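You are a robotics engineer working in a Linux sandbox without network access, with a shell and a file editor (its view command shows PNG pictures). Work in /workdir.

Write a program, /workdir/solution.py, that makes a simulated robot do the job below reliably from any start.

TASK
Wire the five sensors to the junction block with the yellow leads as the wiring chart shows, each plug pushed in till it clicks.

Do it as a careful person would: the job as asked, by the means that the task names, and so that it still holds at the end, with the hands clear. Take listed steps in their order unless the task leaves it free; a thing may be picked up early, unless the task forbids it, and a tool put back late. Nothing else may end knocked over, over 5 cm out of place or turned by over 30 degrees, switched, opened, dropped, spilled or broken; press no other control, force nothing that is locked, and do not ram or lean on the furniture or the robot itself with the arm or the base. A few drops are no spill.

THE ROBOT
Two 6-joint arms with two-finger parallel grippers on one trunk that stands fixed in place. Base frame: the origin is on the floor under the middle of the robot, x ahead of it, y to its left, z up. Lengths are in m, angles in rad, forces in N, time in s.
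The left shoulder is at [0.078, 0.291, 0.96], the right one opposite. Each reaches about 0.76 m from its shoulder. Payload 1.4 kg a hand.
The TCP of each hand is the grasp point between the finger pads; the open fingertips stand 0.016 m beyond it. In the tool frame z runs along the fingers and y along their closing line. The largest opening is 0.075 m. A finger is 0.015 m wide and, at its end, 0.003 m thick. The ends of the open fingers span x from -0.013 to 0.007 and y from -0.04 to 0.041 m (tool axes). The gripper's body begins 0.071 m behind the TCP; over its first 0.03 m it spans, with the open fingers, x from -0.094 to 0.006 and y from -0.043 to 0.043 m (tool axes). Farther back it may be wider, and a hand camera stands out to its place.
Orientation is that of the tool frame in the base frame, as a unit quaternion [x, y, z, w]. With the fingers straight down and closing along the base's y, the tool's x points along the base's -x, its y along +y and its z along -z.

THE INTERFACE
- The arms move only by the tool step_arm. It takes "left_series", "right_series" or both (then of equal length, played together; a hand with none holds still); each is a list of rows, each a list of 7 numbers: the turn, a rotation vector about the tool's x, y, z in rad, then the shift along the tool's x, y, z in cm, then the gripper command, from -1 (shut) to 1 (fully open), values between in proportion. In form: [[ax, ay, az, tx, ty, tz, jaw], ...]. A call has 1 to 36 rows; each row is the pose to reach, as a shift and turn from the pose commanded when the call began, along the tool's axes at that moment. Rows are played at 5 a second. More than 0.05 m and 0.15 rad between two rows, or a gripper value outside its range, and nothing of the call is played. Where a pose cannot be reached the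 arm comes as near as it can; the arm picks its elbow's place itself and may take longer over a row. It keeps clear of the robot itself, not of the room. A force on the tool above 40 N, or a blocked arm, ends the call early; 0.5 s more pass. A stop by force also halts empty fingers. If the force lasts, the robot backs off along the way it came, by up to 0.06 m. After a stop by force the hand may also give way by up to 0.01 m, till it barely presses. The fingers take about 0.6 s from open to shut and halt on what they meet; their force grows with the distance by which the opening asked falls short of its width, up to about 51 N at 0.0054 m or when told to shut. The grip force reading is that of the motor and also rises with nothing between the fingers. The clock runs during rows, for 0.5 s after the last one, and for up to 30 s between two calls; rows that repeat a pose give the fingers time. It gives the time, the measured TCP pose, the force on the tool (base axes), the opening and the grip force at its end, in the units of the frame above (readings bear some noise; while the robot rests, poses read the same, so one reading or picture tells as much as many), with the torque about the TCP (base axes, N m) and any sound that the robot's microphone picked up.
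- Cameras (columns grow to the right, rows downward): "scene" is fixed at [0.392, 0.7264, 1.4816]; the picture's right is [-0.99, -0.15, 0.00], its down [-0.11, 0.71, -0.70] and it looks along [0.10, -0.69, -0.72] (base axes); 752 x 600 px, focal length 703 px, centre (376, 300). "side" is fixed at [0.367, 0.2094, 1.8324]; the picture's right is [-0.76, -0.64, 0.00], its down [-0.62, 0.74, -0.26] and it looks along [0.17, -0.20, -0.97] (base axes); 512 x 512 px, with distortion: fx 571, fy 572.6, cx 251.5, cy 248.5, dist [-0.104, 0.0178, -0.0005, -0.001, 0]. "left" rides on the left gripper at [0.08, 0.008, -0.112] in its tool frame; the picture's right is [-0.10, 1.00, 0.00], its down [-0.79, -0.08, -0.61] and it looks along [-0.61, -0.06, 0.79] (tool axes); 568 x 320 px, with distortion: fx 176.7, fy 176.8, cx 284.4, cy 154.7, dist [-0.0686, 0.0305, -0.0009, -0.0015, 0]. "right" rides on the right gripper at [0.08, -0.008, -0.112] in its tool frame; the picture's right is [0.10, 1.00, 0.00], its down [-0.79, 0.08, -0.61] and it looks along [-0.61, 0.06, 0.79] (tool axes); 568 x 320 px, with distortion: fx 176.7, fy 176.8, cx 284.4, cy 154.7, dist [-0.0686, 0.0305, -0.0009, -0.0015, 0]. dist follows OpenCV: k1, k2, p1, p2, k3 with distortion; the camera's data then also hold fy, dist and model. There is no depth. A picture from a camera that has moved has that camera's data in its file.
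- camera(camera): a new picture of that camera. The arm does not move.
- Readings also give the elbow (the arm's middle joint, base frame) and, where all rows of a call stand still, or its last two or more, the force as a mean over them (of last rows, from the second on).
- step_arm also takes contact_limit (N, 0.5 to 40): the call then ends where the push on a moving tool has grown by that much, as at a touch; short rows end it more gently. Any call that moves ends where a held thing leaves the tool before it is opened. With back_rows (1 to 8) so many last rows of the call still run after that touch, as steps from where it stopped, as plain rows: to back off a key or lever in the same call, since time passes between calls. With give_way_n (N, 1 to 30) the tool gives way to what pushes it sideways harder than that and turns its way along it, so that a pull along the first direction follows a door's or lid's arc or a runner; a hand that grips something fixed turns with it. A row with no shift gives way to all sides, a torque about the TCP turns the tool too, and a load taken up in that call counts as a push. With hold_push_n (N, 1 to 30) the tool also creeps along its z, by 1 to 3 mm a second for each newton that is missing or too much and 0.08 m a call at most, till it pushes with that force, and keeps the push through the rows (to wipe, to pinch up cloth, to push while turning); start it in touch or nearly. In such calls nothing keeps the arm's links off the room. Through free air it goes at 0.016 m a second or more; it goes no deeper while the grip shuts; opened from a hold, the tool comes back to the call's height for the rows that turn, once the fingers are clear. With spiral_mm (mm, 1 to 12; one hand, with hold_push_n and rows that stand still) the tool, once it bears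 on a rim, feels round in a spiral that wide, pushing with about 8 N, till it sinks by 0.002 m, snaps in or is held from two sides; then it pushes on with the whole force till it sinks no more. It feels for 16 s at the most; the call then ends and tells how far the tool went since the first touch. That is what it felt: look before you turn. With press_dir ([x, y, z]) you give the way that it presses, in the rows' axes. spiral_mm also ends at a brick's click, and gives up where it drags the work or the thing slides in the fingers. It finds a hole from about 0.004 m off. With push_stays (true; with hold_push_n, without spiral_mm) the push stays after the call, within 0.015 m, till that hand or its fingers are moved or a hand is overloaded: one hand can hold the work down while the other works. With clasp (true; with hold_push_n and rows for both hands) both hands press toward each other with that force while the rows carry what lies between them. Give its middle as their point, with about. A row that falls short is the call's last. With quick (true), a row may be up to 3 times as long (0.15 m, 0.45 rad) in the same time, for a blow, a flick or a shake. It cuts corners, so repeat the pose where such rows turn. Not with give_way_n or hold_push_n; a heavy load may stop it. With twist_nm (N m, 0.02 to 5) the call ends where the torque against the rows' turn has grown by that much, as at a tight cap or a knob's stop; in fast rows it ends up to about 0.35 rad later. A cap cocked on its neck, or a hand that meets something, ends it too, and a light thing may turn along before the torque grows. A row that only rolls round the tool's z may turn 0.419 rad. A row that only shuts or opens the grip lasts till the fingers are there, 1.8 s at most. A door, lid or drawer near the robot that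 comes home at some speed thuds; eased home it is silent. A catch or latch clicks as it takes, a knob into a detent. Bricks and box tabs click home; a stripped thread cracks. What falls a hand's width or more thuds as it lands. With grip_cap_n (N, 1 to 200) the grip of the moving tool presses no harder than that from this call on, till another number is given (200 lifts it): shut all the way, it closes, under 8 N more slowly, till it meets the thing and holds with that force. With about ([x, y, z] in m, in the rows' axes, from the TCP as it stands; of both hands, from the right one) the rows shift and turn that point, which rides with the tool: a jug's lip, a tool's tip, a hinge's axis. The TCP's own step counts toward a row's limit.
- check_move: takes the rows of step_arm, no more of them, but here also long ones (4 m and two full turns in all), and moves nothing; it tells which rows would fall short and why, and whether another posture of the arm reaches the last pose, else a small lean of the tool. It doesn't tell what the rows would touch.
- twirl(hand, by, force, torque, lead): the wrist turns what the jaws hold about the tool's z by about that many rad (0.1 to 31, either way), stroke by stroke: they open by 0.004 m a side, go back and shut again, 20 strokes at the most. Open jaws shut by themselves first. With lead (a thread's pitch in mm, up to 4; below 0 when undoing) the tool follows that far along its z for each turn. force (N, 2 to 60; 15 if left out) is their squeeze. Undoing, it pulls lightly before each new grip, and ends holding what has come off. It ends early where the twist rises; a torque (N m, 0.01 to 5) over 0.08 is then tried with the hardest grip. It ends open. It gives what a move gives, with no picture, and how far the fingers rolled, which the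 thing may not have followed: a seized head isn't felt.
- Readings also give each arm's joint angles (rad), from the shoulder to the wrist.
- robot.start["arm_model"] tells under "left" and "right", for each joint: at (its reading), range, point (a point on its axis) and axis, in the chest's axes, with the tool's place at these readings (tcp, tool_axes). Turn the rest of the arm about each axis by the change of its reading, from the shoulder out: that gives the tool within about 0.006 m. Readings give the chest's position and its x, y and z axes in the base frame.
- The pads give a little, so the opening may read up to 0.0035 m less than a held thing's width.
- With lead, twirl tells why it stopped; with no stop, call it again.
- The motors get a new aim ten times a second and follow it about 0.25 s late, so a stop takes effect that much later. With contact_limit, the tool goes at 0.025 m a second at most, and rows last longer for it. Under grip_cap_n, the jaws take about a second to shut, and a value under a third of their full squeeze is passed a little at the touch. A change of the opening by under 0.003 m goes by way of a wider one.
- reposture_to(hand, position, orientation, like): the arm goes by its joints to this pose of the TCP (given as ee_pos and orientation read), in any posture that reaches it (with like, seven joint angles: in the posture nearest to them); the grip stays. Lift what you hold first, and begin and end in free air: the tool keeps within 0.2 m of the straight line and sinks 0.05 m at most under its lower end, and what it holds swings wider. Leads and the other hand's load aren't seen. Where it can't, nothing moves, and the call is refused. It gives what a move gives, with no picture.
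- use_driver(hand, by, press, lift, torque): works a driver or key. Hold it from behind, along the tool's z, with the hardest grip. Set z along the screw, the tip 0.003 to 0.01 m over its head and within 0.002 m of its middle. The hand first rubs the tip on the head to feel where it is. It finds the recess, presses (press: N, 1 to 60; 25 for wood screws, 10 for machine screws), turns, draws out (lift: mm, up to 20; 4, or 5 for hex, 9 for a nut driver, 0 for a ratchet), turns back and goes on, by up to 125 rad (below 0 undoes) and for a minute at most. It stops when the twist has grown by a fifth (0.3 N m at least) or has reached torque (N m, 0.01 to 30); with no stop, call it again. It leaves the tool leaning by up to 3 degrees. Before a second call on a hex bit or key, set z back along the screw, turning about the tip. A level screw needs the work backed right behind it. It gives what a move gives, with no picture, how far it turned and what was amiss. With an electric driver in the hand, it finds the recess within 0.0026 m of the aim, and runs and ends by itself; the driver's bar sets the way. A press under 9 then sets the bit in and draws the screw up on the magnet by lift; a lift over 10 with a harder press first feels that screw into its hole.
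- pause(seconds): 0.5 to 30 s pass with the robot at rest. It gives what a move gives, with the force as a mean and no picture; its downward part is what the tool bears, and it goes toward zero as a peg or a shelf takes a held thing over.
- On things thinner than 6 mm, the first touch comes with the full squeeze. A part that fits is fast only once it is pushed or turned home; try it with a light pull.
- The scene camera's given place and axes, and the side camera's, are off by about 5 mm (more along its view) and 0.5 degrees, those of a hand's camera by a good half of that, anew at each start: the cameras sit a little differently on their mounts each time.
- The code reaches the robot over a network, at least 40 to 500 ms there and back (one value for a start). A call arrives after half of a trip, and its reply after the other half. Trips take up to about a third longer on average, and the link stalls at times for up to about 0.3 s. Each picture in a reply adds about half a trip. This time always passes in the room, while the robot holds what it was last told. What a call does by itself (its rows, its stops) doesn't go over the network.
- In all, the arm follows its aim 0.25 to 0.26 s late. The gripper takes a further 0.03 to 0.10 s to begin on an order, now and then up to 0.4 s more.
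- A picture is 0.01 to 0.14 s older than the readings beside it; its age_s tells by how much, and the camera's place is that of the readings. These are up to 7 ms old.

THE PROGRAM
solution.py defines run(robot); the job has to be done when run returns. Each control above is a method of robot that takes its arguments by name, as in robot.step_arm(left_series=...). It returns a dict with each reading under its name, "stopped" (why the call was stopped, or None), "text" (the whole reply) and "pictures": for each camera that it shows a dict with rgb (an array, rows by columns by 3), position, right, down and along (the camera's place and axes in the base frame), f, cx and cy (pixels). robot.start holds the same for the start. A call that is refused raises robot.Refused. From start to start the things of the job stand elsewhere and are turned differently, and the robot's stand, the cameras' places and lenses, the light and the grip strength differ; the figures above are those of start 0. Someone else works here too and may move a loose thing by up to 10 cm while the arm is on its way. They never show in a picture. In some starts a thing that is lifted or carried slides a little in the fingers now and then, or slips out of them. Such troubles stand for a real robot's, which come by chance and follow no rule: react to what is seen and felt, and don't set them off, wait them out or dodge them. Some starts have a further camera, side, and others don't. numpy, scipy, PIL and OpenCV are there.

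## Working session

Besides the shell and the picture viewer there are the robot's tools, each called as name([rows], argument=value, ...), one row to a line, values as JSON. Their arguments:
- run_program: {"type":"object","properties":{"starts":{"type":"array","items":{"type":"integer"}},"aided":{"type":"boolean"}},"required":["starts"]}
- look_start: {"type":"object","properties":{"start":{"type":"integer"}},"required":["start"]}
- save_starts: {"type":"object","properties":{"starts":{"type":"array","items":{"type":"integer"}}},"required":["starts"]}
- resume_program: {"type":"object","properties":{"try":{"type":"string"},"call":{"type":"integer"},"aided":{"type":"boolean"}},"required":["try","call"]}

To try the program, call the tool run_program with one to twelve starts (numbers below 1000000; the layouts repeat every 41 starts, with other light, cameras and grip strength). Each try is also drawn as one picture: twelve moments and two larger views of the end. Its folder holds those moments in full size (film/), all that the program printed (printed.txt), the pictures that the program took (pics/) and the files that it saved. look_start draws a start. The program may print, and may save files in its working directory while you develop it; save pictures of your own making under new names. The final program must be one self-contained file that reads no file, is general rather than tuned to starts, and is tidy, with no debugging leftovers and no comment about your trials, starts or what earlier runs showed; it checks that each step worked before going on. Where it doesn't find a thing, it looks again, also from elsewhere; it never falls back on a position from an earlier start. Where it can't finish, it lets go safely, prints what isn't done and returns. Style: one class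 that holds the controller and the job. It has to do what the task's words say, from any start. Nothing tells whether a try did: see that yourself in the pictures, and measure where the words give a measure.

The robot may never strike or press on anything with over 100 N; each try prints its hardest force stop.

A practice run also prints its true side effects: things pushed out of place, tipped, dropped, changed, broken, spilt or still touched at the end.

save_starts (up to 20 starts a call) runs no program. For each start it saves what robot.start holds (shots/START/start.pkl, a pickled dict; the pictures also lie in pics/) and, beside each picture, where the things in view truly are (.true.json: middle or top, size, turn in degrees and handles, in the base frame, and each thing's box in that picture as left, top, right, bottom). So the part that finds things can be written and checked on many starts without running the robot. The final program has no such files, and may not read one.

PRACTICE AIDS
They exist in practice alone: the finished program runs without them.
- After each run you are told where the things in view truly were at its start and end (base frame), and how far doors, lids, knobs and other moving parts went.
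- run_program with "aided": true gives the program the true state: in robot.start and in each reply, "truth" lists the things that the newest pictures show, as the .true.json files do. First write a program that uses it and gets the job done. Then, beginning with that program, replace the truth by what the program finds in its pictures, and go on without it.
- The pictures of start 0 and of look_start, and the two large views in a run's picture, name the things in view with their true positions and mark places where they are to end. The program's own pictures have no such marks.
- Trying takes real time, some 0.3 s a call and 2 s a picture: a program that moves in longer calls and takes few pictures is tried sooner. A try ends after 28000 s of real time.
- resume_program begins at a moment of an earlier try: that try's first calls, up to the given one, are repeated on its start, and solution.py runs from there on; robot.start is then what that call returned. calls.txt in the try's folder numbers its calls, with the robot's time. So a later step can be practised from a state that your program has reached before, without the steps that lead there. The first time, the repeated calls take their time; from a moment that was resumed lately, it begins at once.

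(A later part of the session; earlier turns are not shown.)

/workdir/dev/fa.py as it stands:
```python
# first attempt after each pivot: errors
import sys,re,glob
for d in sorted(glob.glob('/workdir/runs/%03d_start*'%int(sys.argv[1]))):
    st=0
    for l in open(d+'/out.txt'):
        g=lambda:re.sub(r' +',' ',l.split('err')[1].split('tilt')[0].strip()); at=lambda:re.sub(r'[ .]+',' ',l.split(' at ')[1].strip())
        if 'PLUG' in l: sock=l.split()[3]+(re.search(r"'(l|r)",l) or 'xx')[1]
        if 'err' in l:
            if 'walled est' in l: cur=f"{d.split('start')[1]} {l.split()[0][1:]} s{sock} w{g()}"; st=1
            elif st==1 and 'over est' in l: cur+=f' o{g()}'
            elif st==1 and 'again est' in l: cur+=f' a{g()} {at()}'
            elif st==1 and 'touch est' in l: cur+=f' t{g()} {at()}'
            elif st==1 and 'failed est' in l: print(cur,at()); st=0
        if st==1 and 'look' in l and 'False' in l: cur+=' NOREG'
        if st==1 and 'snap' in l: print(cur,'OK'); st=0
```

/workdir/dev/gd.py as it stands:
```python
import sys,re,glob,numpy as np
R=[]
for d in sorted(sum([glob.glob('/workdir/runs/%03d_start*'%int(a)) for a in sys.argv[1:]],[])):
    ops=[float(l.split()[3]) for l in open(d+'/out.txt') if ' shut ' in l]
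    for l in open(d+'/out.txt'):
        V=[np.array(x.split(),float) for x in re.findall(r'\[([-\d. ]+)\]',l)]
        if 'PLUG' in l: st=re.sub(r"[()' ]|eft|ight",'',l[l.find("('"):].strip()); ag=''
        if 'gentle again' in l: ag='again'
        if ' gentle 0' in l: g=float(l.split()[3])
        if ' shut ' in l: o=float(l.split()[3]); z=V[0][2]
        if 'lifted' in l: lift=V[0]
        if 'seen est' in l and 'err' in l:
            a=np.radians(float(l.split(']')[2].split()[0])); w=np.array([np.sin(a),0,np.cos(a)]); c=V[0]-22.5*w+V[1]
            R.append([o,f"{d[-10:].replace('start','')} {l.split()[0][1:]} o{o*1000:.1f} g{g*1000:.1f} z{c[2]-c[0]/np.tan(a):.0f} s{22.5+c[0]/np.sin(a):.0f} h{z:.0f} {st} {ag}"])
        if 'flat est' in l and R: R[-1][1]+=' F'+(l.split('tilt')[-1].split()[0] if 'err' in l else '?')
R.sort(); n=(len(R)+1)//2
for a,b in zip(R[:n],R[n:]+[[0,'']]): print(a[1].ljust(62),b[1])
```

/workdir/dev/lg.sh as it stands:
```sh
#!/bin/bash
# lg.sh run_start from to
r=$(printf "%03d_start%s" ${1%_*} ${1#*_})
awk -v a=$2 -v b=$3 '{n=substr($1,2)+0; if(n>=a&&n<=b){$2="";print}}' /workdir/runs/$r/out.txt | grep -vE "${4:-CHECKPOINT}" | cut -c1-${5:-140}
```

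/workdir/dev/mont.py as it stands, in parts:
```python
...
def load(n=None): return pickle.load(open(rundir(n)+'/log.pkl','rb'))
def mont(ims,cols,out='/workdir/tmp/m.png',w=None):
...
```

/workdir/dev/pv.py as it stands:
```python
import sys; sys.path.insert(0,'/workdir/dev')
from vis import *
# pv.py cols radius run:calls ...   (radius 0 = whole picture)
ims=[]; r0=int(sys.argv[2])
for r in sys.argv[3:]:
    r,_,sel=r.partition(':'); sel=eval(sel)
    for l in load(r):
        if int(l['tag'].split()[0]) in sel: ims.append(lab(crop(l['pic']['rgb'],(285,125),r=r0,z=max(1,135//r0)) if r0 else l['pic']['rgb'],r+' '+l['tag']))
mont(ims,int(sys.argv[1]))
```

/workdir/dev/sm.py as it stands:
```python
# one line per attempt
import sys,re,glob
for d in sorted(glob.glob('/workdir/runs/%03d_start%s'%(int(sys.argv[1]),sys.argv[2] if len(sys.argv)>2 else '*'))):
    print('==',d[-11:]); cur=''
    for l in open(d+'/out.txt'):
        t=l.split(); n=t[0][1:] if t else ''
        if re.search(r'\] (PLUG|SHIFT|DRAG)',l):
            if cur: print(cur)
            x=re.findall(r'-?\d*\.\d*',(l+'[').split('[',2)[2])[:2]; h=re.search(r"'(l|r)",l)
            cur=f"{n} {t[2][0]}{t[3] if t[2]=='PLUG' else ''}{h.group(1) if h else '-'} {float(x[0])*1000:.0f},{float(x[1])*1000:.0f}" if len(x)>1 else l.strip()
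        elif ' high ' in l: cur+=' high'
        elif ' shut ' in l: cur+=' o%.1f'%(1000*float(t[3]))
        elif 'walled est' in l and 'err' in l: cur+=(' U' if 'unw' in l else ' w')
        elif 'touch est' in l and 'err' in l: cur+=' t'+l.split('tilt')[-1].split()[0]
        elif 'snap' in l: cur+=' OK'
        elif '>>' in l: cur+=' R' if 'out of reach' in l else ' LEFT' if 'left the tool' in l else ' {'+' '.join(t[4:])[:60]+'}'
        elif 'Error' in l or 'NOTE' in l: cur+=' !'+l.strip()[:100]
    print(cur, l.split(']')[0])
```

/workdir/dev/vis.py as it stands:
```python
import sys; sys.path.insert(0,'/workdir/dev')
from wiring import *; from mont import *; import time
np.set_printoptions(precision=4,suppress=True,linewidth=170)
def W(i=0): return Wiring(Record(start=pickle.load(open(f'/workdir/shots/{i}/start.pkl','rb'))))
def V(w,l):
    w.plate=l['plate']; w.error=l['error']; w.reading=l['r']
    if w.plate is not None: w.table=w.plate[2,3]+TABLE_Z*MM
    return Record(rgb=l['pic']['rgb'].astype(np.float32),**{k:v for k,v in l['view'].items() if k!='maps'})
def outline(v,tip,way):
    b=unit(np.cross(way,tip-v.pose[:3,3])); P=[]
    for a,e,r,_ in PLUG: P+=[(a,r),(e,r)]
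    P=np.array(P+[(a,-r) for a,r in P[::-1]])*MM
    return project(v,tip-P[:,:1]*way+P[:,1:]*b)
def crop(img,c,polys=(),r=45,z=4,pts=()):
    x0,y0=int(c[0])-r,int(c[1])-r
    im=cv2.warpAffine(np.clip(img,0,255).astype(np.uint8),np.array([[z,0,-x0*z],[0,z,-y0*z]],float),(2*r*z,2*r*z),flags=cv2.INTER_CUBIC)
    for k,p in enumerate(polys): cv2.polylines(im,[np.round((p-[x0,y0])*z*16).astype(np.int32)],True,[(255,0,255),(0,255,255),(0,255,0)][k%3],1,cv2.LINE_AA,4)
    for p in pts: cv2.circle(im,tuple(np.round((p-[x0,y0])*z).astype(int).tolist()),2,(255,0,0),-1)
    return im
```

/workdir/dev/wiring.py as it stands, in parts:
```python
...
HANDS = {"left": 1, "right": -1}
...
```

run_program(starts=[5,7,9,12,3,6], aided=true)

```text
start 5: the program ran to its end; ended at 1564 s after 1000 calls; force stops 0; side effects: none; picture: runs/026_start5/film.png
truly, at the start (base frame, m): sensor lead middle [0.48, 0.232, 0.743]; sensor plug middle [0.495, 0.509, 0.747], turned -2.0 degrees; sensor plug middle [0.465, -0.045, 0.747], turned -3.0 degrees; sensor lead middle [0.515, 0.144, 0.743]; sensor plug middle [0.527, 0.421, 0.747], turned -2.0 degrees; sensor plug middle [0.503, -0.133, 0.747], turned -2.0 degrees; sensor lead middle [0.585, 0.218, 0.743]; sensor plug middle [0.612, 0.494, 0.747], turned -3.0 degrees; sensor plug middle [0.558, -0.058, 0.747], turned -2.0 degrees; sensor lead middle [0.622, 0.093, 0.743]; sensor plug middle [0.623, 0.37, 0.747], turned 1.0 degrees; sensor plug middle [0.62, -0.185, 0.747], turned 0.0 degrees; sensor lead middle [0.55, 0.078, 0.743]; sensor plug middle [0.557, 0.355, 0.747], turned -1.0 degrees; sensor plug middle [0.544, -0.199, 0.747], turned -1.0 degrees; foot bush middle [0.397, -0.408, 0.755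], turned 180.0 degrees
truly, at the end (base frame, m): sensor lead middle [0.495, 0.239, 0.819]; sensor plug middle [0.416, 0.305, 0.793], turned -90.0 degrees; sensor plug middle [0.415, 0.223, 0.786], turned -180.0 degrees; sensor lead middle [0.472, 0.054, 0.791]; sensor plug middle [0.413, 0.056, 0.786], turned 5.0 degrees; sensor plug middle [0.416, -0.046, 0.794], turned -45.0 degrees; sensor lead middle [0.483, 0.032, 0.869]; sensor plug middle [0.414, 0.14, 0.785], turned 0.0 degrees; sensor plug middle [0.416, -0.134, 0.793], turned -90.0 degrees; sensor lead middle [0.499, 0.297, 0.84]; sensor plug middle [0.417, 0.445, 0.793], turned -135.0 degrees; sensor plug middle [0.414, 0.182, 0.785], turned -158.0 degrees; sensor lead middle [0.497, 0.223, 0.832]; sensor plug middle [0.416, 0.375, 0.793], turned -91.0 degrees; sensor plug middle [0.415, 0.098, 0.785], turned -180.0 degrees
[0, 1, 2, 3, 4, 5, 6, 7, 8, 9]

start 7: the program ran to its end; ended at 892 s after 586 calls; force stops 0; side effects: none; picture: runs/026_start7/film.png
truly, at the start (base frame, m): sensor lead middle [0.396, 0.021, 0.743]; sensor plug middle [0.425, 0.296, 0.747], turned -103.0 degrees; sensor plug middle [0.387, -0.256, 0.747], turned 167.0 degrees; sensor lead middle [0.413, 0.147, 0.743]; sensor plug middle [0.394, 0.424, 0.747], turned 7.0 degrees; sensor plug middle [0.432, -0.129, 0.747], turned 12.0 degrees; sensor lead middle [0.47, 0.097, 0.743]; sensor plug middle [0.477, 0.373, 0.747], turned 3.0 degrees; sensor plug middle [0.477, -0.178, 0.747], turned -3.0 degrees; sensor lead middle [0.517, 0.032, 0.743]; sensor plug middle [0.498, 0.306, 0.747], turned -2.0 degrees; sensor plug middle [0.539, -0.242, 0.747], turned 10.0 degrees; sensor lead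 middle [0.517, 0.138, 0.745]; sensor plug middle [0.444, 0.403, 0.747], turned 7.0 degrees; sensor plug middle [0.568, -0.13, 0.747], turned 3.0 degrees; spacer sleeve middle [0.342, -0.458, 0.767], turned 180.0 degrees
truly, at the end (base frame, m): sensor lead middle [0.368, 0.163, 0.838]; sensor plug middle [0.317, 0.255, 0.793], turned -180.0 degrees; sensor plug middle [0.313, 0.174, 0.785], turned -135.0 degrees; sensor lead middle [0.391, -0.02, 0.801]; sensor plug middle [0.314, 0.006, 0.785], turned 46.0 degrees; sensor plug middle [0.317, -0.096, 0.794], turned -91.0 degrees; sensor lead middle [0.376, 0.135, 0.822]; sensor plug middle [0.317, 0.324, 0.793], turned -90.0 degrees; sensor plug middle [0.314, 0.048, 0.785], turned 135.0 degrees; sensor lead middle [0.404, 0.25, 0.847]; sensor plug middle [0.317, 0.394, 0.793], turned -79.0 degrees; sensor plug middle [0.315, 0.132, 0.785], turned -168.0 degrees; sensor lead middle [0.377, -0.001, 0.828]; sensor plug middle [0.314, 0.089, 0.785], turned 47.0 degrees; sensor plug middle [0.317, -0.184, 0.793], turned -125.0 degrees; foot bush middle [0.297, -0.503, 0.755], turned 180.0 degrees
[0, 1, 2, 3, 4, 5, 6, 7, 8, 9]

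start 9: the program ran to its end; ended at 1362 s after 802 calls; force stops 0; side effects: none; picture: runs/026_start9/film.png
truly, at the start (base frame, m): sensor lead middle [0.364, 0.139, 0.745]; sensor plug middle [0.379, 0.409, 0.747], turned 13.0 degrees; sensor plug middle [0.317, -0.132, 0.747], turned 179.0 degrees; sensor lead middle [0.323, 0.117, 0.749]; sensor plug middle [0.333, 0.385, 0.747], turned -15.0 degrees; sensor plug middle [0.429, -0.126, 0.747], turned -135.0 degrees; sensor lead middle [0.373, -0.031, 0.743]; sensor plug middle [0.415, 0.242, 0.747], turned -6.0 degrees; sensor plug middle [0.343, -0.304, 0.747], turned -1.0 degrees; sensor lead middle [0.369, 0.058, 0.743]; sensor plug middle [0.41, 0.331, 0.747], turned 5.0 degrees; sensor plug middle [0.319, -0.214, 0.747], turned -4.0 degrees; sensor lead middle [0.517, -0.059, 0.743]; sensor plug middle [0.492, 0.217, 0.747], turned 6.0 degrees; sensor plug middle [0.542, -0.335, 0.747], turned 6.0 degrees; spacer sleeve middle [0.292, -0.508, 0.767], turned 180.0 degrees
truly, at the end (base frame, m): sensor lead middle [0.313, 0.088, 0.805]; sensor plug middle [0.267, 0.205, 0.793], turned -46.0 degrees; sensor plug middle [0.263, 0.124, 0.785], turned -163.0 degrees; sensor lead middle [0.325, -0.055, 0.818]; sensor plug middle [0.263, 0.04, 0.785], turned 137.0 degrees; sensor plug middle [0.267, -0.235, 0.793], turned -147.0 degrees; sensor lead middle [0.328, 0.083, 0.816]; sensor plug middle [0.266, 0.275, 0.793], turned -157.0 degrees; sensor plug middle [0.265, -0.002, 0.785], turned -179.0 degrees; sensor lead middle [0.35, -0.062, 0.8]; sensor plug middle [0.264, -0.044, 0.785], turned -45.0 degrees; sensor plug middle [0.267, -0.145, 0.793], turned -46.0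 degrees; sensor lead middle [0.349, 0.208, 0.856]; sensor plug middle [0.267, 0.345, 0.793], turned -158.0 degrees; sensor plug middle [0.264, 0.082, 0.785], turned -112.0 degrees; foot bush middle [0.247, -0.553, 0.755], turned 180.0 degrees
[0, 1, 2, 3, 4, 5, 6, 7, 8, 9]

start 12: the program ran to its end; ended at 1400 s after 903 calls; force stops 0; side effects: none; picture: runs/026_start12/film.png
truly, at the start (base frame, m): sensor lead middle [0.321, 0.075, 0.743]; sensor plug middle [0.32, 0.352, 0.747], turned 1.0 degrees; sensor plug middle [0.323, -0.203, 0.747], turned 1.0 degrees; sensor lead middle [0.386, 0.045, 0.743]; sensor plug middle [0.386, 0.322, 0.747], turned 6.0 degrees; sensor plug middle [0.379, -0.232, 0.747], turned 1.0 degrees; sensor lead middle [0.403, 0.217, 0.743]; sensor plug middle [0.373, 0.493, 0.747], turned 9.0 degrees; sensor plug middle [0.435, -0.058, 0.747], turned -82.0 degrees; sensor lead middle [0.437, 0.139, 0.743]; sensor plug middle [0.458, 0.415, 0.747], turned -4.0 degrees; sensor plug middle [0.416, -0.138, 0.747], turned 0.0 degrees; sensor lead middle [0.526, 0.046, 0.743]; sensor plug middle [0.49, 0.321, 0.747], turned 8.0 degrees; sensor plug middle [0.562, -0.229, 0.747], turned 8.0 degrees; wiring chart middle [0.655, 0.17, 0.873], turned -81.0 degrees
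truly, at the end (base frame, m): sensor lead middle [0.307, 0.188, 0.796]; sensor plug middle [0.266, 0.304, 0.795], turned -72.0 degrees; sensor plug middle [0.263, 0.224, 0.785], turned -171.0 degrees; sensor lead middle [0.338, 0.226, 0.807]; sensor plug middle [0.267, 0.376, 0.793], turned -78.0 degrees; sensor plug middle [0.263, 0.097, 0.786], turned -81.0 degrees; sensor lead middle [0.316, 0.082, 0.811]; sensor plug middle [0.264, 0.056, 0.785], turned -56.0 degrees; sensor plug middle [0.266, -0.044, 0.794], turned -56.0 degrees; sensor lead middle [0.345, 0.012, 0.874]; sensor plug middle [0.265, 0.14, 0.785], turned 0.0 degrees; sensor plug middle [0.267, -0.135, 0.794], turned -135.0 degrees; sensor lead middle [0.349, 0.321, 0.865]; sensor plug middle [0.268, 0.445, 0.793], turned -90.0 degrees; sensor plug middle [0.264, 0.182, 0.785], turned -101.0 degrees; guide bush middle [0.247, -0.498, 0.753], turned 180.0 degrees
[0, 1, 2, 3, 4, 5, 6, 7, 8, 9]

start 3: the program ran to its end; ended at 933 s after 537 calls; force stops 1, the hardest at 40 N; side effects: none; picture: runs/026_start3/film.png
truly, at the start (base frame, m): sensor lead middle [0.394, 0.126, 0.743]; sensor plug middle [0.402, 0.402, 0.747], turned -2.0 degrees; sensor plug middle [0.379, -0.15, 0.747], turned -4.0 degrees; sensor lead middle [0.368, 0.036, 0.743]; sensor plug middle [0.371, 0.314, 0.747], turned 6.0 degrees; sensor plug middle [0.365, -0.241, 0.747], turned 1.0 degrees; sensor lead middle [0.44, -0.054, 0.744]; sensor plug middle [0.381, 0.217, 0.747], turned -86.0 degrees; sensor plug middle [0.506, -0.323, 0.747], turned 20.0 degrees; sensor lead middle [0.563, -0.06, 0.744]; sensor plug middle [0.501, 0.207, 0.747], turned -12.0 degrees; sensor plug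 middle [0.583, -0.335, 0.747], turned 3.0 degrees; sensor lead middle [0.516, -0.024, 0.743]; sensor plug middle [0.567, 0.248, 0.747], turned -16.0 degrees; sensor plug middle [0.458, -0.295, 0.747], turned -107.0 degrees; wiring chart middle [0.718, 0.036, 0.873], turned -98.0 degrees
truly, at the end (base frame, m): sensor lead middle [0.399, -0.05, 0.805]; sensor plug middle [0.314, -0.044, 0.785], turned 45.0 degrees; sensor plug middle [0.316, -0.145, 0.793], turned -136.0 degrees; sensor lead middle [0.349, 0.101, 0.794]; sensor plug middle [0.316, 0.205, 0.793], turned -180.0 degrees; sensor plug middle [0.314, 0.124, 0.785], turned 179.0 degrees; sensor lead middle [0.388, 0.106, 0.808]; sensor plug middle [0.317, 0.274, 0.794], turned -34.0 degrees; sensor plug middle [0.315, -0.002, 0.785], turned 91.0 degrees; sensor lead middle [0.381, 0.169, 0.823]; sensor plug middle [0.317, 0.345, 0.793], turned -135.0 degrees; sensor plug middle [0.314, 0.082, 0.785], turned 170.0 degrees; sensor lead middle [0.383, -0.069, 0.824]; sensor plug middle [0.314, 0.04, 0.785], turned 0.0 degrees; sensor plug middle [0.317, -0.236, 0.794], turned -179.0 degrees; foot bush middle [0.297, -0.553, 0.755], turned 180.0 degrees
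[0, 1, 2, 3, 4, 5, 6, 7, 8, 9]

start 6: the program ran to its end; ended at 1159 s after 605 calls; force stops 0; side effects: none; picture: runs/026_start6/film.png
truly, at the start (base frame, m): sensor lead middle [0.512, 0.033, 0.745]; sensor plug middle [0.518, 0.311, 0.747], turned 176.0 degrees; sensor plug middle [0.515, -0.244, 0.747], turned -3.0 degrees; sensor lead middle [0.56, -0.042, 0.744]; sensor plug middle [0.591, 0.233, 0.747], turned -1.0 degrees; sensor plug middle [0.554, -0.318, 0.747], turned 19.0 degrees; sensor lead middle [0.548, 0.12, 0.743]; sensor plug middle [0.528, 0.397, 0.747], turned 6.0 degrees; sensor plug middle [0.569, -0.156, 0.747], turned 3.0 degrees; sensor lead middle [0.647, -0.109, 0.743]; sensor plug middle [0.678, 0.166, 0.747], turned -5.0 degrees; sensor plug middle [0.616, -0.385, 0.747], turned -6.0 degrees; sensor lead middle [0.757, -0.043, 0.743]; sensor plug middle [0.791, 0.232, 0.747], turned -6.0 degrees; sensor plug middle [0.723, -0.318, 0.747], turned -7.0 degrees; foot bush middle [0.447, -0.558, 0.755], turned 180.0 degrees
truly, at the end (base frame, m): sensor lead middle [0.536, 0.079, 0.821]; sensor plug middle [0.466, 0.155, 0.793], turned -135.0 degrees; sensor plug middle [0.464, 0.074, 0.785], turned -135.0 degrees; sensor lead middle [0.528, 0.051, 0.803]; sensor plug middle [0.468, 0.225, 0.794], turned -135.0 degrees; sensor plug middle [0.465, -0.052, 0.785], turned -180.0 degrees; sensor lead middle [0.517, -0.074, 0.811]; sensor plug middle [0.464, -0.095, 0.785], turned -11.0 degrees; sensor plug middle [0.467, -0.195, 0.793], turned 0.0 degrees; sensor lead middle [0.594, -0.129, 0.786]; sensor plug middle [0.675, 0.118, 0.747], turned 128.0 degrees; sensor plug middle [0.468, -0.285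, 0.794], turned -180.0 degrees; sensor lead middle [0.757, -0.043, 0.743]; sensor plug middle [0.791, 0.232, 0.747], turned -6.0 degrees; sensor plug middle [0.723, -0.318, 0.747], turned -7.0 degrees; pump cover middle [0.15, 0.815, 0.747], turned -5.0 degrees
[0, 3, 4, 6, 7, 8, 9]
```

```bash
cd /workdir && python3 dev/sm.py 26
```

```text
== 026_start12
24 S- 58,-343 o12.3
41 P0l 93,-263 o12.5 w t1 OK
95 P7l 67,276 o12.3 w
131 P7l 142,362 o12.3 w t0 OK
180 P4l 121,177 o12.3 w t1 t1 t1 t2 t1 t2 t1
391 P4l 71,84 o12.1 w t1 t1 t1 OK
483 P8r 185,-247 o12.3 w t2 OK
540 P3r 110,-430 o12.3 w t1 OK
588 P6l 226,105 o12.1 w t2 t2 t2 t2 OK
696 P2l 195,269 o12.3 w t1 OK
741 P9r 153,-312 o12.3 w t2 OK
787 P1r 301,-372 o12.3 w t3 OK
834 P5l 240,207 {the left forearm leant on something, up to 6 N} {the left forearm leant on something, up to 5 N} {the left forearm leant on something, up to 11 N} {the left forearm leant on something, up to 5 N} high {the left forearm leant on something, up to 5 N} o7.0
854 P5l 240,211 o12.1 w t2 OK [903 1400s
== /026_start3
23 P0r 51,-280 high {stopped in row 1 (right hand): the force on the tool passed } o12.4 w t1 OK
74 P7l 68,296 o12.2 w t1 OK
125 P4l 88,355 o12.2 w t7 OK
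175 P8r 80,-194 o13.0 w t2 OK
231 P3r 185,-368 o12.4 w t0 OK
278 P6l 69,179 o12.4 w t4 OK
330 P2l 255,203 o12.4 w t1 OK
382 P9r 149,-272 o13.2 w t3 OK
433 P1r 263,-372 o12.4 w t5 OK
484 P5l 135,134 o12.4 w t2 OK [537 933s
== /026_start5
23 P0l 49,-185 high o12.5 w t2 OK
72 P7l 88,401 o12.2 w t1 OK
114 P4l 112,274 o12.2 w t0 OK
157 P8r 101,-310 o12.2 w t5 OK
219 P3r 129,-333 o12.5 w t13 OK
265 P6l 152,231 o12.2 w t2 OK
316 P2l 197,348 o12.5 w t0 OK
364 P9r 151,-237 high o10.7
387 P9r 152,-245 o13.0 LEFT
435 D- 36,-274 high LEFT
464 D- 36,-274 high LEFT
491 S- 36,-274
505 D- 36,-274 high LEFT
535 P9r 42,-273 o12.5 w t2 OK
579 P1r 207,-326 o12.5 w t0 OK
629 P5l 219,230 o12.7 w t2 t3 t4 t5 t4 t7 t6
847 P5l 106,252 o12.2 w t4 t3 t4 t4 t3 OK [1000 1564s
== /026_start6
24 P0r 51,-226 high o12.3 w t0 OK
79 P7l 56,359 high o12.3 w t0 OK
124 P4l 65,401 high o12.6 w t1 OK
171 P8r 127,-154 o12.6 w t4 OK
233 P3r 88,-309 o12.3 w t5 OK
281 P6l 146,253 o12.3 w t2 OK
337 P9r 153,-367 high o8.7
355 P9r 159,-369 o12.9 w t2 OK [605 1154s
== /026_start7
24 P0r 73,-339 o12.5 w t1 OK
76 P7l 104,236 o12.4 w t1 OK
120 P4l 80,331 o12.4 w t0 OK
165 P8r 129,-246 o12.5 w t1 t2 OK
229 P3r 162,-261 o12.5 w t7 t7 OK
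302 P6l 173,276 o12.4 w t2 OK
348 P2l 108,331 o12.5 w t1 t1 t1 OK
434 P9r 243,-195 o12.4 w t11 OK
487 P1r 223,-325 o12.4 w t2 OK
534 P5l 192,240 o12.5 w t0 OK [586 892s
== /026_start9
24 P0r 53,-171 o12.3 w t1 OK
84 P7l 130,380 o12.3 w t0 OK
132 P4l 145,283 o12.3 w t2 t2 t2 OK
218 P8r 67,-258 o12.3 w t1 OK
271 P3r 79,-340 o12.3 w t1 OK
315 P6l 161,198 o12.3 LEFT
354 P6l 82,282 o12.9 LEFT
404 S- 66,310 o12.6
428 P6l 140,343 o12.3 LEFT
468 P6l 78,311 o12.3 w t4 OK
516 P2l 78,375 o12.3 w t1 OK
559 P9r 229,-116 o12.3 w t8 t8 t13 t14 t1 OK
689 P1r 279,-371 o12.3 w t2 OK
737 P5l 240,205 o12.3
757 P5l 166,209 o12.3 w t1 OK [802 1362s
```

```bash
cd /workdir && grep -h "survey" runs/026_start*/out.txt | grep -vE "sure +[0-9]+s$|sure margin [0-9]+ [0-9]+s$" | cut -c1-130 | head -50; dev/lg.sh 26_3 23 40 CHECKPOINT 260; dev/lg.sh 26_12 834 870 CHECKPOINT 170 | head -24
```

```text
[24 60s] survey 2 sure 114,-372:m0.45l11 301,-372:m0.45l10 6s
[41 99s] survey 2 sure 114,-373:m0.45l10 3s
[85 169s] survey 2 UNSURE 114,-373:m0.46l11 300,-367:m0.46l10 margin 6 4s
[131 275s] survey 2 sure 114,-373:m0.45l12 300,-367:m0.44l9 margin 10 3s
[180 348s] survey 2 sure 114,-373:m0.46l13 2s
[381 577s] survey 2 UNSURE 99,115:m0.55l3 single 178,-242:m0.53l10 single 3s
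[391 605s] survey 6 sure swap 178,-241 2 swap 71,84 2 6s
[473 714s] survey 2 UNSURE 223,107:m0.54l4 single margin 2 3s
[483 743s] survey 6 UNSURE margin 5 6s
[530 825s] survey 2 UNSURE 212,98:m0.52l3 single 2s
[588 932s] survey 2 sure 301,-371:m0.45l10 margin 12 2s
[741 1140s] survey 2 sure 296,-371:m0.45l9 margin 13 2s
[787 1211s] survey 2 sure 301,-372:m0.45l10 2s
[209 336s] survey 1 UNSURE 197,347:m0.54l1 single 1s
[454 775s] survey 1 UNSURE 36,-274:m0.53l25 margin 12 0s
[481 839s] survey 1 UNSURE 36,-275:m0.53l25 margin 12 1s
[495 882s] survey 1 UNSURE 36,-275:m0.53l25 margin 10 1s
[525 956s] survey 1 UNSURE 37,-274:m0.53l25 margin 12 1s
[74 144s] survey 2 UNSURE margin 3 2s
[84 174s] survey 6 UNSURE margin 4 7s
[23  survey 1 sure 3s
[23  PLUG 0 [ 0.0514 -0.2796 -0.0255] [-0.0117 -0.9999 0. ] ('right', (-0.25), 0.35, (0.0))
[25  pick fit [ 0.0519 -0.2746 -0.0255] [ 0.0026 -1. 0. ] 0.4268
[27  pick fit [ 0.0521 -0.2742 -0.0255] [-0.0056 -1. 0. ] 0.2741
[30  high [1.6 0.8 6.7] [ 0.3 -0.9 -0.4]
[32  landed [1.7 0.8 5.9] [-0.8 0.1 0.4] [-3. 1.2 10.6]
[33  >> step_arm stopped in row 1 (right hand): the force on the tool passed its limit at 40 N (the readings are from after the stop); the commanded pose is now the measured one
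[34  gentle 0.0165 [1.8 1.7 2.5] [-0.9 0.1 0.5]
[37  gentle again 0.013 [ 1.9 -0.1 2.8] [-0.1 -0.5 -0.1]
[40  slid 0.013 [ 1. -0. 1.3] [-0.4 -0.1 0.2]
[834  survey 2 sure margin 18 1s
[834  PLUG 5 [ 0.24 0.2071 -0.0255] [-0.3832 0.9237 0. ] ('left', (0.0), 0.35, (0.0))
[836  look left False [ 33. 101.] [ 0. -0. 0.] [0. 0. 0.]
[836  pick fit [ 0.237 0.2093 -0.0255] [-0.413 0.9107 0. ] 0.5296
[838  look left False [ 0. 15.] [ 0. -0. 0.] [0. 0. 0.]
[838  pick fit [ 0.2368 0.2114 -0.0255] [-0.4204 0.9073 0. ] 0.5393
[839  >> step_arm the left forearm leant on something, up to 6 N
[840  >> step_arm the left forearm leant on something, up to 5 N
[841  >> step_arm the left forearm leant on something, up to 11 N
[842  >> step_arm the left forearm leant on something, up to 5 N
[844  high [ 3.4 0.3 10.5] [-0.3 -0.9 0.2]
[845  >> step_arm the left forearm leant on something, up to 5 N
[846  landed [3.5 0.1 4.6] [ 0.1 -0.7 0. ] [ 2.7 -2.3 5.8]
[847  gentle 0.007 [-0.6 -1. 4.6] [ 1.6 0.4 -0.8]
[848  shut 0.007 0.0 [-0.5 -0.8 4.6] [ 1.6 0.4 -0.8]
[854  survey 2 sure margin 21 1s
[854  PLUG 5 [ 0.2403 0.2114 -0.0255] [-0.4207 0.9072 0. ] ('left', (0.0), 0.35, (0.0))
[856  look left False [32. 97.] [ 0. -0. 0.] [0. 0. 0.]
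[856  pick fit [ 0.2393 0.2133 -0.0255] [-0.3691 0.9294 0. ] 0.5386
[858  look left False [ 0. 15.] [ 0. -0. 0.] [0. 0. 0.]
[858  pick fit [ 0.2395 0.2125 -0.0255] [-0.3766 0.9264 0. ] 0.54
[861  landed [-0.7 0.5 0.1] [ 0. 0.7 -0.3] [-2.4 1. 1. ]
[862  gentle 0.013 [ 0.6 0.2 -1.1] [-0.1 0.2 -0.3]
[863  shut 0.0121 38.4 [ 0.7 0.2 -1.2] [-0.1 0.2 -0.3]
```

```bash
cd /workdir && python3 dev/fa.py 26 | grep -v OK; python3 dev/gd.py 26
```

```text
12 205 s4l w[ 0.8 -0.2 -0.7] o[ 1.2 -0.6 -0.8] a[ 0.8 -0.4 -1.1] [ -5 -76 29 ] t[ 0.2 -1.5 -1. ] [ -3 -78 22 ] [ -3 -77 22 ]
12 418 s4l w[ 1.1 -0.6 -1.2] o[ 1.3 0.2 -1.5] a[ 0.2 -1.2 -2.4] [ -1 -82 31 ] t[ 0.9 0.7 -0.5] [ -1 -81 22 ] [ -1 -80 22 ]
12 618 s6l w[-0.3 0.2 0.9] o[0.4 0.2 0.1] a[-0.7 -0.8 -0.8] [ 1 234 37 ] t[1. 0.5 0.4] [ 3 236 30 ] [ 3 236 30 ]
5 665 s5l w[ 1.8 -0.6 1.4] o[1.6 0. 2.1] a[-0.8 -0.2 1.8] [-10 300 30 ] t[-1.1 -1.8 1. ] [ -4 302 30 ] [ -5 302 30 ]
5 878 s5l w[-0.6 -0.8 1.6] o[ 0. -0.2 1.6] a[-0.8 -0.2 1.5] [ 3 305 36 ] t[0.2 0.1 0.7] [ -1 303 30 ] [ -1 303 30 ]
7 190 s8r w[-0.2 0.1 2.7] o[-0.3 1.2 2. ] a[-1.2 0.9 2.4] [ 3 -184 37 ] t[-2. -0.2 2.1] [ 4 -188 30 ] [ 3 -188 30 ]
7 255 s3r w[ 0.4 -0. -2.1] o[ 0.5 -1.3 -0.7] a[-0.6 -0.5 0. ] [ -2 -43 29 ] t[-1.6 0.5 -1.1] [ 1 -42 22 ] [ 0 -42 22 ]
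7 376 s2l w[ 0.6 0.3 -1.7] o[ 1.2 -0.1 -2.7] a[ 0.2 -0.7 -2.6] [-2 2 32 ] t[ 0.8 -0.9 -2.3] [-2 1 23 ] [-4 2 22 ]
9 159 s4l w[ 1.2 -0.2 -2.6] o[ 1.5 -0.2 -1.9] a[ 1. -1. -2.1] [ -2 -80 30 ] t[ 1.5 -0.1 -2.2] [ -2 -82 24 ] [ -2 -80 22 ]
9 593 s9r w[ 0.5 0.4 -0. ] o[-0. -0.9 -0.4] a[-1.3 -0.5 0. ] [ 1 -276 38 ] t[-2.5 2.6 0.2] [ -1 -273 30 ] [ -1 -273 30 ]
26_12 401 o12.1 g13.0 z10 s32 h-2 l,0.0,0.35,0.0  F10          26_12 751 o12.3 g13.0 z7 s33 h-4 r,0.0,0.35,0.0  F8
26_12 598 o12.1 g12.8 z7 s36 h-3 l,0.0,0.35,0.0  F11           26_12 798 o12.3 g13.2 z5 s35 h-4 r,0.0,0.35,0.0  F11
26_12 865 o12.1 g13.0 z12 s35 h-1 l,0.0,0.35,0.0  F3           026_3 243 o12.4 g13.0 z11 s33 h-1 r,0.0,0.35,0.0  F13
026_3 136 o12.2 g12.7 z12 s33 h2 l,0.0,0.35,0.0  F1            026_3 289 o12.4 g13.2 z11 s33 h0 l,0.0,0.35,0.0  F10
026_3 87 o12.2 g13.0 z11 s34 h2 l,0.0,0.12,0.0  F1             026_3 345 o12.4 g13.0 z10 s33 h-2 l,0.0,0.35,0.0  F3
026_5 125 o12.2 g13.0 z12 s32 h1 l,0.0,0.35,0.0  F2            026_3 43 o12.4 g16.5 z13 s36 h1 r,-0.25,0.35,0.0 again F0
026_5 170 o12.2 g13.0 z12 s32 h1 r,0.0,0.35,0.0  F10           026_3 446 o12.4 g13.2 z11 s32 h-1 r,0.0,0.35,0.0  F8
026_5 278 o12.2 g13.0 z12 s31 h1 l,0.0,0.35,0.0  F7            026_3 495 o12.4 g13.0 z11 s34 h-1 l,0.0,0.35,0.0  F0
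026_5 82 o12.2 g13.0 z11 s33 h-0 l,0.0,0.35,0.0  F0            026_7 131 o12.4 g13.1 z11 s33 h1 l,0.0,0.35,0.0  F3
026_5 861 o12.2 g13.0 z13 s32 h-1 l,0.0,0.25,0.0  F8           026_7 314 o12.4 g13.1 z11 s34 h-0 l,0.0,0.35,0.0  F12
026_6 244 o12.3 g12.9 z11 s32 h-0 r,0.0,0.35,0.0  F13          026_7 445 o12.4 g13.1 z9 s32 h-2 r,0.0,0.35,0.0  F24
026_6 298 o12.3 g13.4 z11 s33 h6 l,0.0,0.25,-0.13 again F16    026_7 500 o12.4 g13.0 z10 s34 h-2 r,0.0,0.35,0.0  F3
026_6 40 o12.3 g12.9 z12 s35 h1 r,0.0,0.25,0.0  F0             026_7 86 o12.4 g13.1 z12 s33 h1 l,0.0,0.35,0.0  F9
026_6 92 o12.3 g12.9 z17 s32 h4 l,0.0,0.12,0.0  F0             026_5 230 o12.5 g13.3 z12 s32 h1 r,0.0,0.35,0.13  F14
026_9 144 o12.3 g13.2 z8 s33 h-2 l,0.0,0.35,0.0  F4            026_5 328 o12.5 g13.3 z14 s32 h0 l,0.0,0.35,-0.13  F0
026_9 228 o12.3 g12.9 z7 s35 h-2 r,0.0,0.35,0.0  F1            026_5 35 o12.5 g13.3 z14 s30 h1 l,0.0,0.35,-0.13  F4
026_9 281 o12.3 g12.9 z7 s33 h-3 r,0.0,0.35,0.0  F2            026_5 545 o12.5 g13.3 z9 s38 h0 r,0.0,0.12,-0.13  F0
026_9 325 o12.3 g12.9 z6 s34 h-4 l,0.0,0.35,0.0  F?            026_5 597 o12.5 g13.5 z14 s37 h1 r,0.25,0.35,0.26 again F1
026_9 35 o12.3 g12.9 z12 s35 h1 r,0.0,0.12,0.0  F4             026_7 175 o12.5 g13.1 z11 s32 h-1 r,0.0,0.35,0.0  F18
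026_9 439 o12.3 g12.9 z1 s38 h-3 l,0.0,0.35,0.0  F?            026_7 241 o12.5 g13.1 z11 s33 h-1 r,0.0,0.35,0.0  F3
026_9 478 o12.3 g12.9 z-3 s38 h-3 l,0.0,0.35,0.0  F1           026_7 35 o12.5 g13.1 z12 s31 h1 r,0.0,0.35,0.0  F5
026_9 527 o12.3 g12.9 z7 s35 h-3 l,0.0,0.35,0.0  F2            026_7 361 o12.5 g13.1 z12 s32 h0 l,0.0,0.35,0.0  F10
026_9 571 o12.3 g12.9 z6 s37 h-1 r,0.0,0.35,0.0  F1            026_7 546 o12.5 g13.1 z12 s34 h-1 l,0.0,0.35,0.0  F11
026_9 703 o12.3 g12.9 z5 s35 h-6 r,0.0,0.35,0.0  F1            26_12 51 o12.5 g13.0 z6 s36 h-4 l,0.0,0.35,0.0  F4
026_9 748 o12.3 g12.9 z3 s32 h-7 l,0.0,0.25,0.0                026_6 138 o12.6 g12.9 z15 s31 h2 l,0.0,0.35,0.0  F1
026_9 768 o12.3 g12.9 z6 s34 h-4 l,0.0,0.35,0.0  F6            026_6 192 o12.6 g13.4 z12 s33 h1 r,0.0,0.35,0.13 again F5
026_9 95 o12.3 g12.9 z7 s36 h-3 l,0.0,0.35,0.0  F0             026_5 650 o12.7 g13.8 z15 s39 h0 l,0.0,0.25,-0.26 again F2
26_12 108 o12.3 g12.8 z8 s35 h-2 l,0.0,0.25,0.0  F1            026_6 372 o12.9 g13.7 z14 s32 h5 r,0.0,0.35,0.26 again F2
26_12 141 o12.3 g12.8 z9 s34 h-3 l,0.0,0.35,0.0  F0            026_9 371 o12.9 g13.7 z5 s36 h0 l,0.0,0.35,0.0 again F?
26_12 190 o12.3 g13.2 z4 s36 h-3 l,0.0,0.35,0.0  F2            026_3 191 o13.0 g13.8 z11 s36 h1 r,0.0,0.25,0.0 again F11
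26_12 494 o12.3 g13.0 z4 s32 h-7 r,0.0,0.12,0.0  F20           026_5 404 o13.0 g13.5 z12 s42 h-0 r,0.25,0.12,0.26 again F?
26_12 551 o12.3 g13.2 z6 s35 h-4 r,0.0,0.35,0.0  F3            026_3 399 o13.2 g14.0 z9 s33 h2 r,0.0,0.35,0.0 again F17
26_12 707 o12.3 g13.2 z9 s33 h-2 l,0.0,0.35,0.0  F0            
```

```bash
cd /workdir && dev/lg.sh 26_9 315 345 'CHECKPOINT|pick fit' 200; dev/lg.sh 26_9 428 460 'CHECKPOINT|pick fit' 200; dev/lg.sh 26_9 468 500 'CHECKPOINT|pick fit' 200
```

```text
[315  survey 2 sure margin 23 1s
[315  PLUG 6 [ 0.1614 0.1975 -0.0255] [0.0799 0.9968 0. ] ('left', (0.0), 0.35, (0.0))
[321  landed [-0.5 0.5 -3.5] [-0.1 0.1 -0.1] [ 0.2 -1.1 1.5]
[322  gentle 0.0129 [-1.5 0.9 -4.2] [ 0.1 0.3 -0. ]
[323  shut 0.0123 36.9 [-1.4 0.9 -4.2] [ 0.1 0.3 -0. ]
[324  lifted est [30.2 0. 21.6] 70 0 tilt 90 err [ 1.2 0.6 -3.1] tilt 90 at [162. 205. 4.]
[325  seen est [28.9 1.3 22.3] 68 0.34 tilt 88 err [ 2.4 -1. -3.9] tilt 90 at [162. 205. 4.]
[325  draped 0.0
[325  pivot plan (spot=([0.2862, 0.3462, 0.7514]), azimuth=0, angle=0.18, cost=(0.427160760829843))
[340  >> step_arm stopped in row 2 (left hand): the held thing left the tool; the commanded pose is now the measured one
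[341  pivot 6.2 [21.5 16.3 13.5 9.7 8.2 4.9 4.3 2.8 1.5] 0.2
[343  flat est [ 4.5 1.3 42.1] 10 0 tilt 6
[345  ASIDE [ 0.17 0.28 -0.0255] 0.0081
[428  survey 2 sure margin 22 2s
[428  PLUG 6 [ 0.14 0.3434 -0.0255] [-0.4656 0.885 0. ] ('left', (0.0), 0.35, (0.0))
[435  landed [-2.1 0.6 -2.1] [-0.1 0.3 0.2] [-1.3 0. 1.5]
[436  gentle 0.0129 [-1.8 0.6 -2.5] [0. 0. 0.2]
[437  shut 0.0123 36.6 [-1.9 0.5 -2.6] [-0. 0.2 0.2]
[438  lifted est [29.7 -0. 21.4] 70 0 tilt 90 err [ 4.4 -0.1 -4.5] tilt 76 at [135. 351. 7.]
[439  seen est [28.3 -0.2 27.6] 59 0.27 tilt 79 err [ 4.3 0.3 -7.2] tilt 76 at [135. 351. 7.]
[439  draped 0.0
[439  pivot plan (spot=([0.2862, 0.3462, 0.7514]), azimuth=0, angle=0.18, cost=(0.42716076082984344))
[454  >> step_arm stopped in row 3 (left hand): the held thing left the tool; the commanded pose is now the measured one
[455  pivot 6.2 [19.3 14.1 11.2 9.6 9.3 8.8 7.9 6. 4.9] 0.1
[457  flat est [ 4.9 -0.2 43.7] 10 0 tilt 8
[459  ASIDE [ 0.11 0.32 -0.0255] 0.0081
[468  survey 2 sure margin 22 1s
[468  PLUG 6 [ 0.078 0.3108 -0.0255] [-0.7794 0.6265 0. ] ('left', (0.0), 0.35, (0.0))
[474  landed [-2.5 0.2 -2.7] [-0. 0.6 0.2] [-0.5 -0.1 1.6]
[475  gentle 0.0129 [-2. 0.4 -3. ] [0. 0.4 0.2]
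[476  shut 0.0123 36.2 [-2.1 0.5 -3.1] [0. 0.3 0.3]
[477  lifted est [29.1 0. 21.2] 70 0 tilt 90 err [ 4.6 1.1 -6.3] tilt 67 at [ 73. 318. 10.]
[478  seen est [24.8 -0.3 29.9] 52 0.24 tilt 72 err [ 5.1 0.9 -9.2] tilt 67 at [ 73. 318. 10.]
[478  draped 0.0
[478  pivot plan (spot=([0.2862, 0.3462, 0.7514]), azimuth=0, angle=0.18, cost=(0.42716076082984344))
[493  pivot 6.2 [14.5 11.6 9.3 8.4 8.1 6.8 5.2 2.8 -0.7 -3. ] 5.8
[495  flat est [ 4.7 -0.3 42.1] 10 0 tilt 1 err [-4.5 1.3 -6.2] tilt 1 at [ 26. 306. 9.]
[498  walled est [ 4.6 0.8 36.1] 16 0.17 tilt 7 err [ 1.3 0.2 -0.9] tilt 3 at [ 31. 304. 46.]
```

```bash
cd /workdir && python3 dev/pv.py 6 70 '26_9:list(range(316,346))+list(range(429,460))+list(range(469,500))'
```

```text
(no output)
```

View /workdir/tmp/m.png

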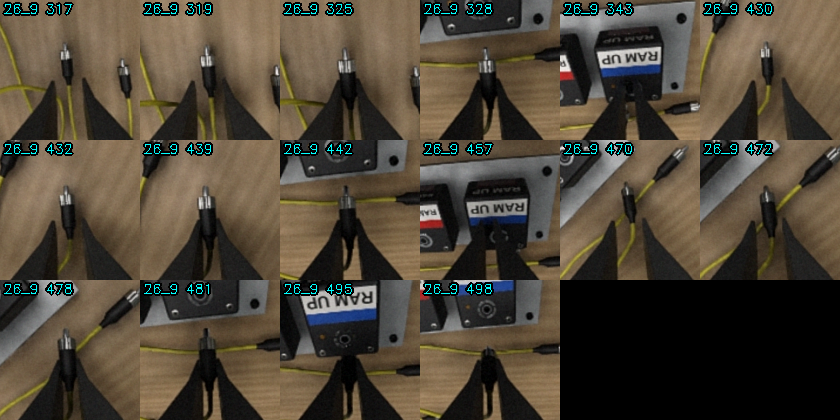

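```bash
cd /workdir && dev/lg.sh 26_12 205 250 'CHECKPOINT|pick fit|press' 150; echo; dev/lg.sh 26_5 665 715 'CHECKPOINT|pick fit|press' 150; echo; dev/lg.sh 26_6 400 440 'CHECKPOINT|pick fit|press' 150
```

```text
[205  walled est [-0.2 0.6 45.9] 8 0.2 tilt 3 err [ 0.8 -0.2 -0.7] tilt 2 at [ 33. -75. 34.]
[209  over est [-0.2 0.6 45.9] 8 0.2 tilt 2 err [ 1.2 -0.6 -0.8] tilt 1 at [ -5. -76. 29.]
[209  again est [ 0.8 0.4 46.1] 10 0.26 tilt 2 err [ 0.8 -0.4 -1.1] tilt 1 at [ -5. -76. 29.]
[223  touch est [-0.2 0.6 45.9] 8 0.2 tilt 2 err [ 0.2 -1.5 -1. ] tilt 1 at [ -3. -78. 22.]
[227  failed est [-0.2 0.6 45.9] 8 0.2 tilt 0 err [ 0.8 -3.8 -2.5] tilt 1 at [ -3. -77. 22.]
[233  over est [-0.2 0.6 45.9] 8 0.2 tilt 2 err [ 1. -0.6 -1.2] tilt 1 at [ -7. -77. 30.]
[233  again est [ 0.7 0.7 45.9] 10 0.26 tilt 2 err [ 0.6 -0.7 -1.3] tilt 1 at [ -7. -77. 30.]
[247  touch est [-0.2 0.6 45.9] 8 0.2 tilt 1 err [-0.3 -0.8 -1.3] tilt 1 at [ -5. -78. 22.]

[665  walled est [10.9 -0.4 49.9] 13 0.22 tilt 8 err [ 1.8 -0.6 1.4] tilt 1 at [ 22. 292. 26.]
[669  over est [10.9 -0.4 49.9] 13 0.22 tilt 2 err [1.6 0. 2.1] tilt 10 at [-10. 300. 30.]
[669  again est [16.1 -0.2 49.4] 21 0.24 tilt 9 err [-0.8 -0.2 1.8] tilt 10 at [-10. 300. 30.]
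[684  touch est [16.1 -0.2 49.4] 21 0.24 tilt 1 err [-1.1 -1.8 1. ] tilt 2 at [ -4. 302. 30.]
[693  failed est [16.1 -0.2 49.4] 21 0.24 tilt 1 err [-6.2 0.5 -1.4] tilt 1 at [ -5. 302. 30.]
[699  over est [16.1 -0.2 49.4] 21 0.24 tilt 2 err [-0.2 -0.6 1.8] tilt 3 at [-10. 297. 30.]
[699  again est [17.3 -0.3 48.9] 22 0.28 tilt 3 err [-0.8 -0.5 2.1] tilt 3 at [-10. 297. 30.]
[713  touch est [16.1 -0.2 49.4] 21 0.24 tilt 1 err [-0.5 -0.7 1.5] tilt 3 at [ -9. 298. 30.]

[403  >> step_arm heard: snap
[409  survey 2 sure margin 21 1s
[411  survey 2 sure margin 23 1s
[423  survey 6 sure margin 23 4s
[435  survey 6 sure margin 23 3s
```

```bash
cd /workdir && cat > /tmp/v.py <<'E'
import sys; sys.path.insert(0,'/workdir/dev')
from vis import *
ims=[]
for r,lo,hi,cams,n in (('26_12',207,230,HANDS,2),('26_5',667,690,HANDS,2),('26_6',410,440,('scene','side'),2)):
    ims+=[lab(l['pic']['rgb'],r+' '+l['tag']) for l in load(r) if lo<=int(l['tag'].split()[0])<=hi and l['cam'] in cams][:n]
mont(ims,2,w=700)
E
python3 /tmp/v.py
```

```text
(no output)
```

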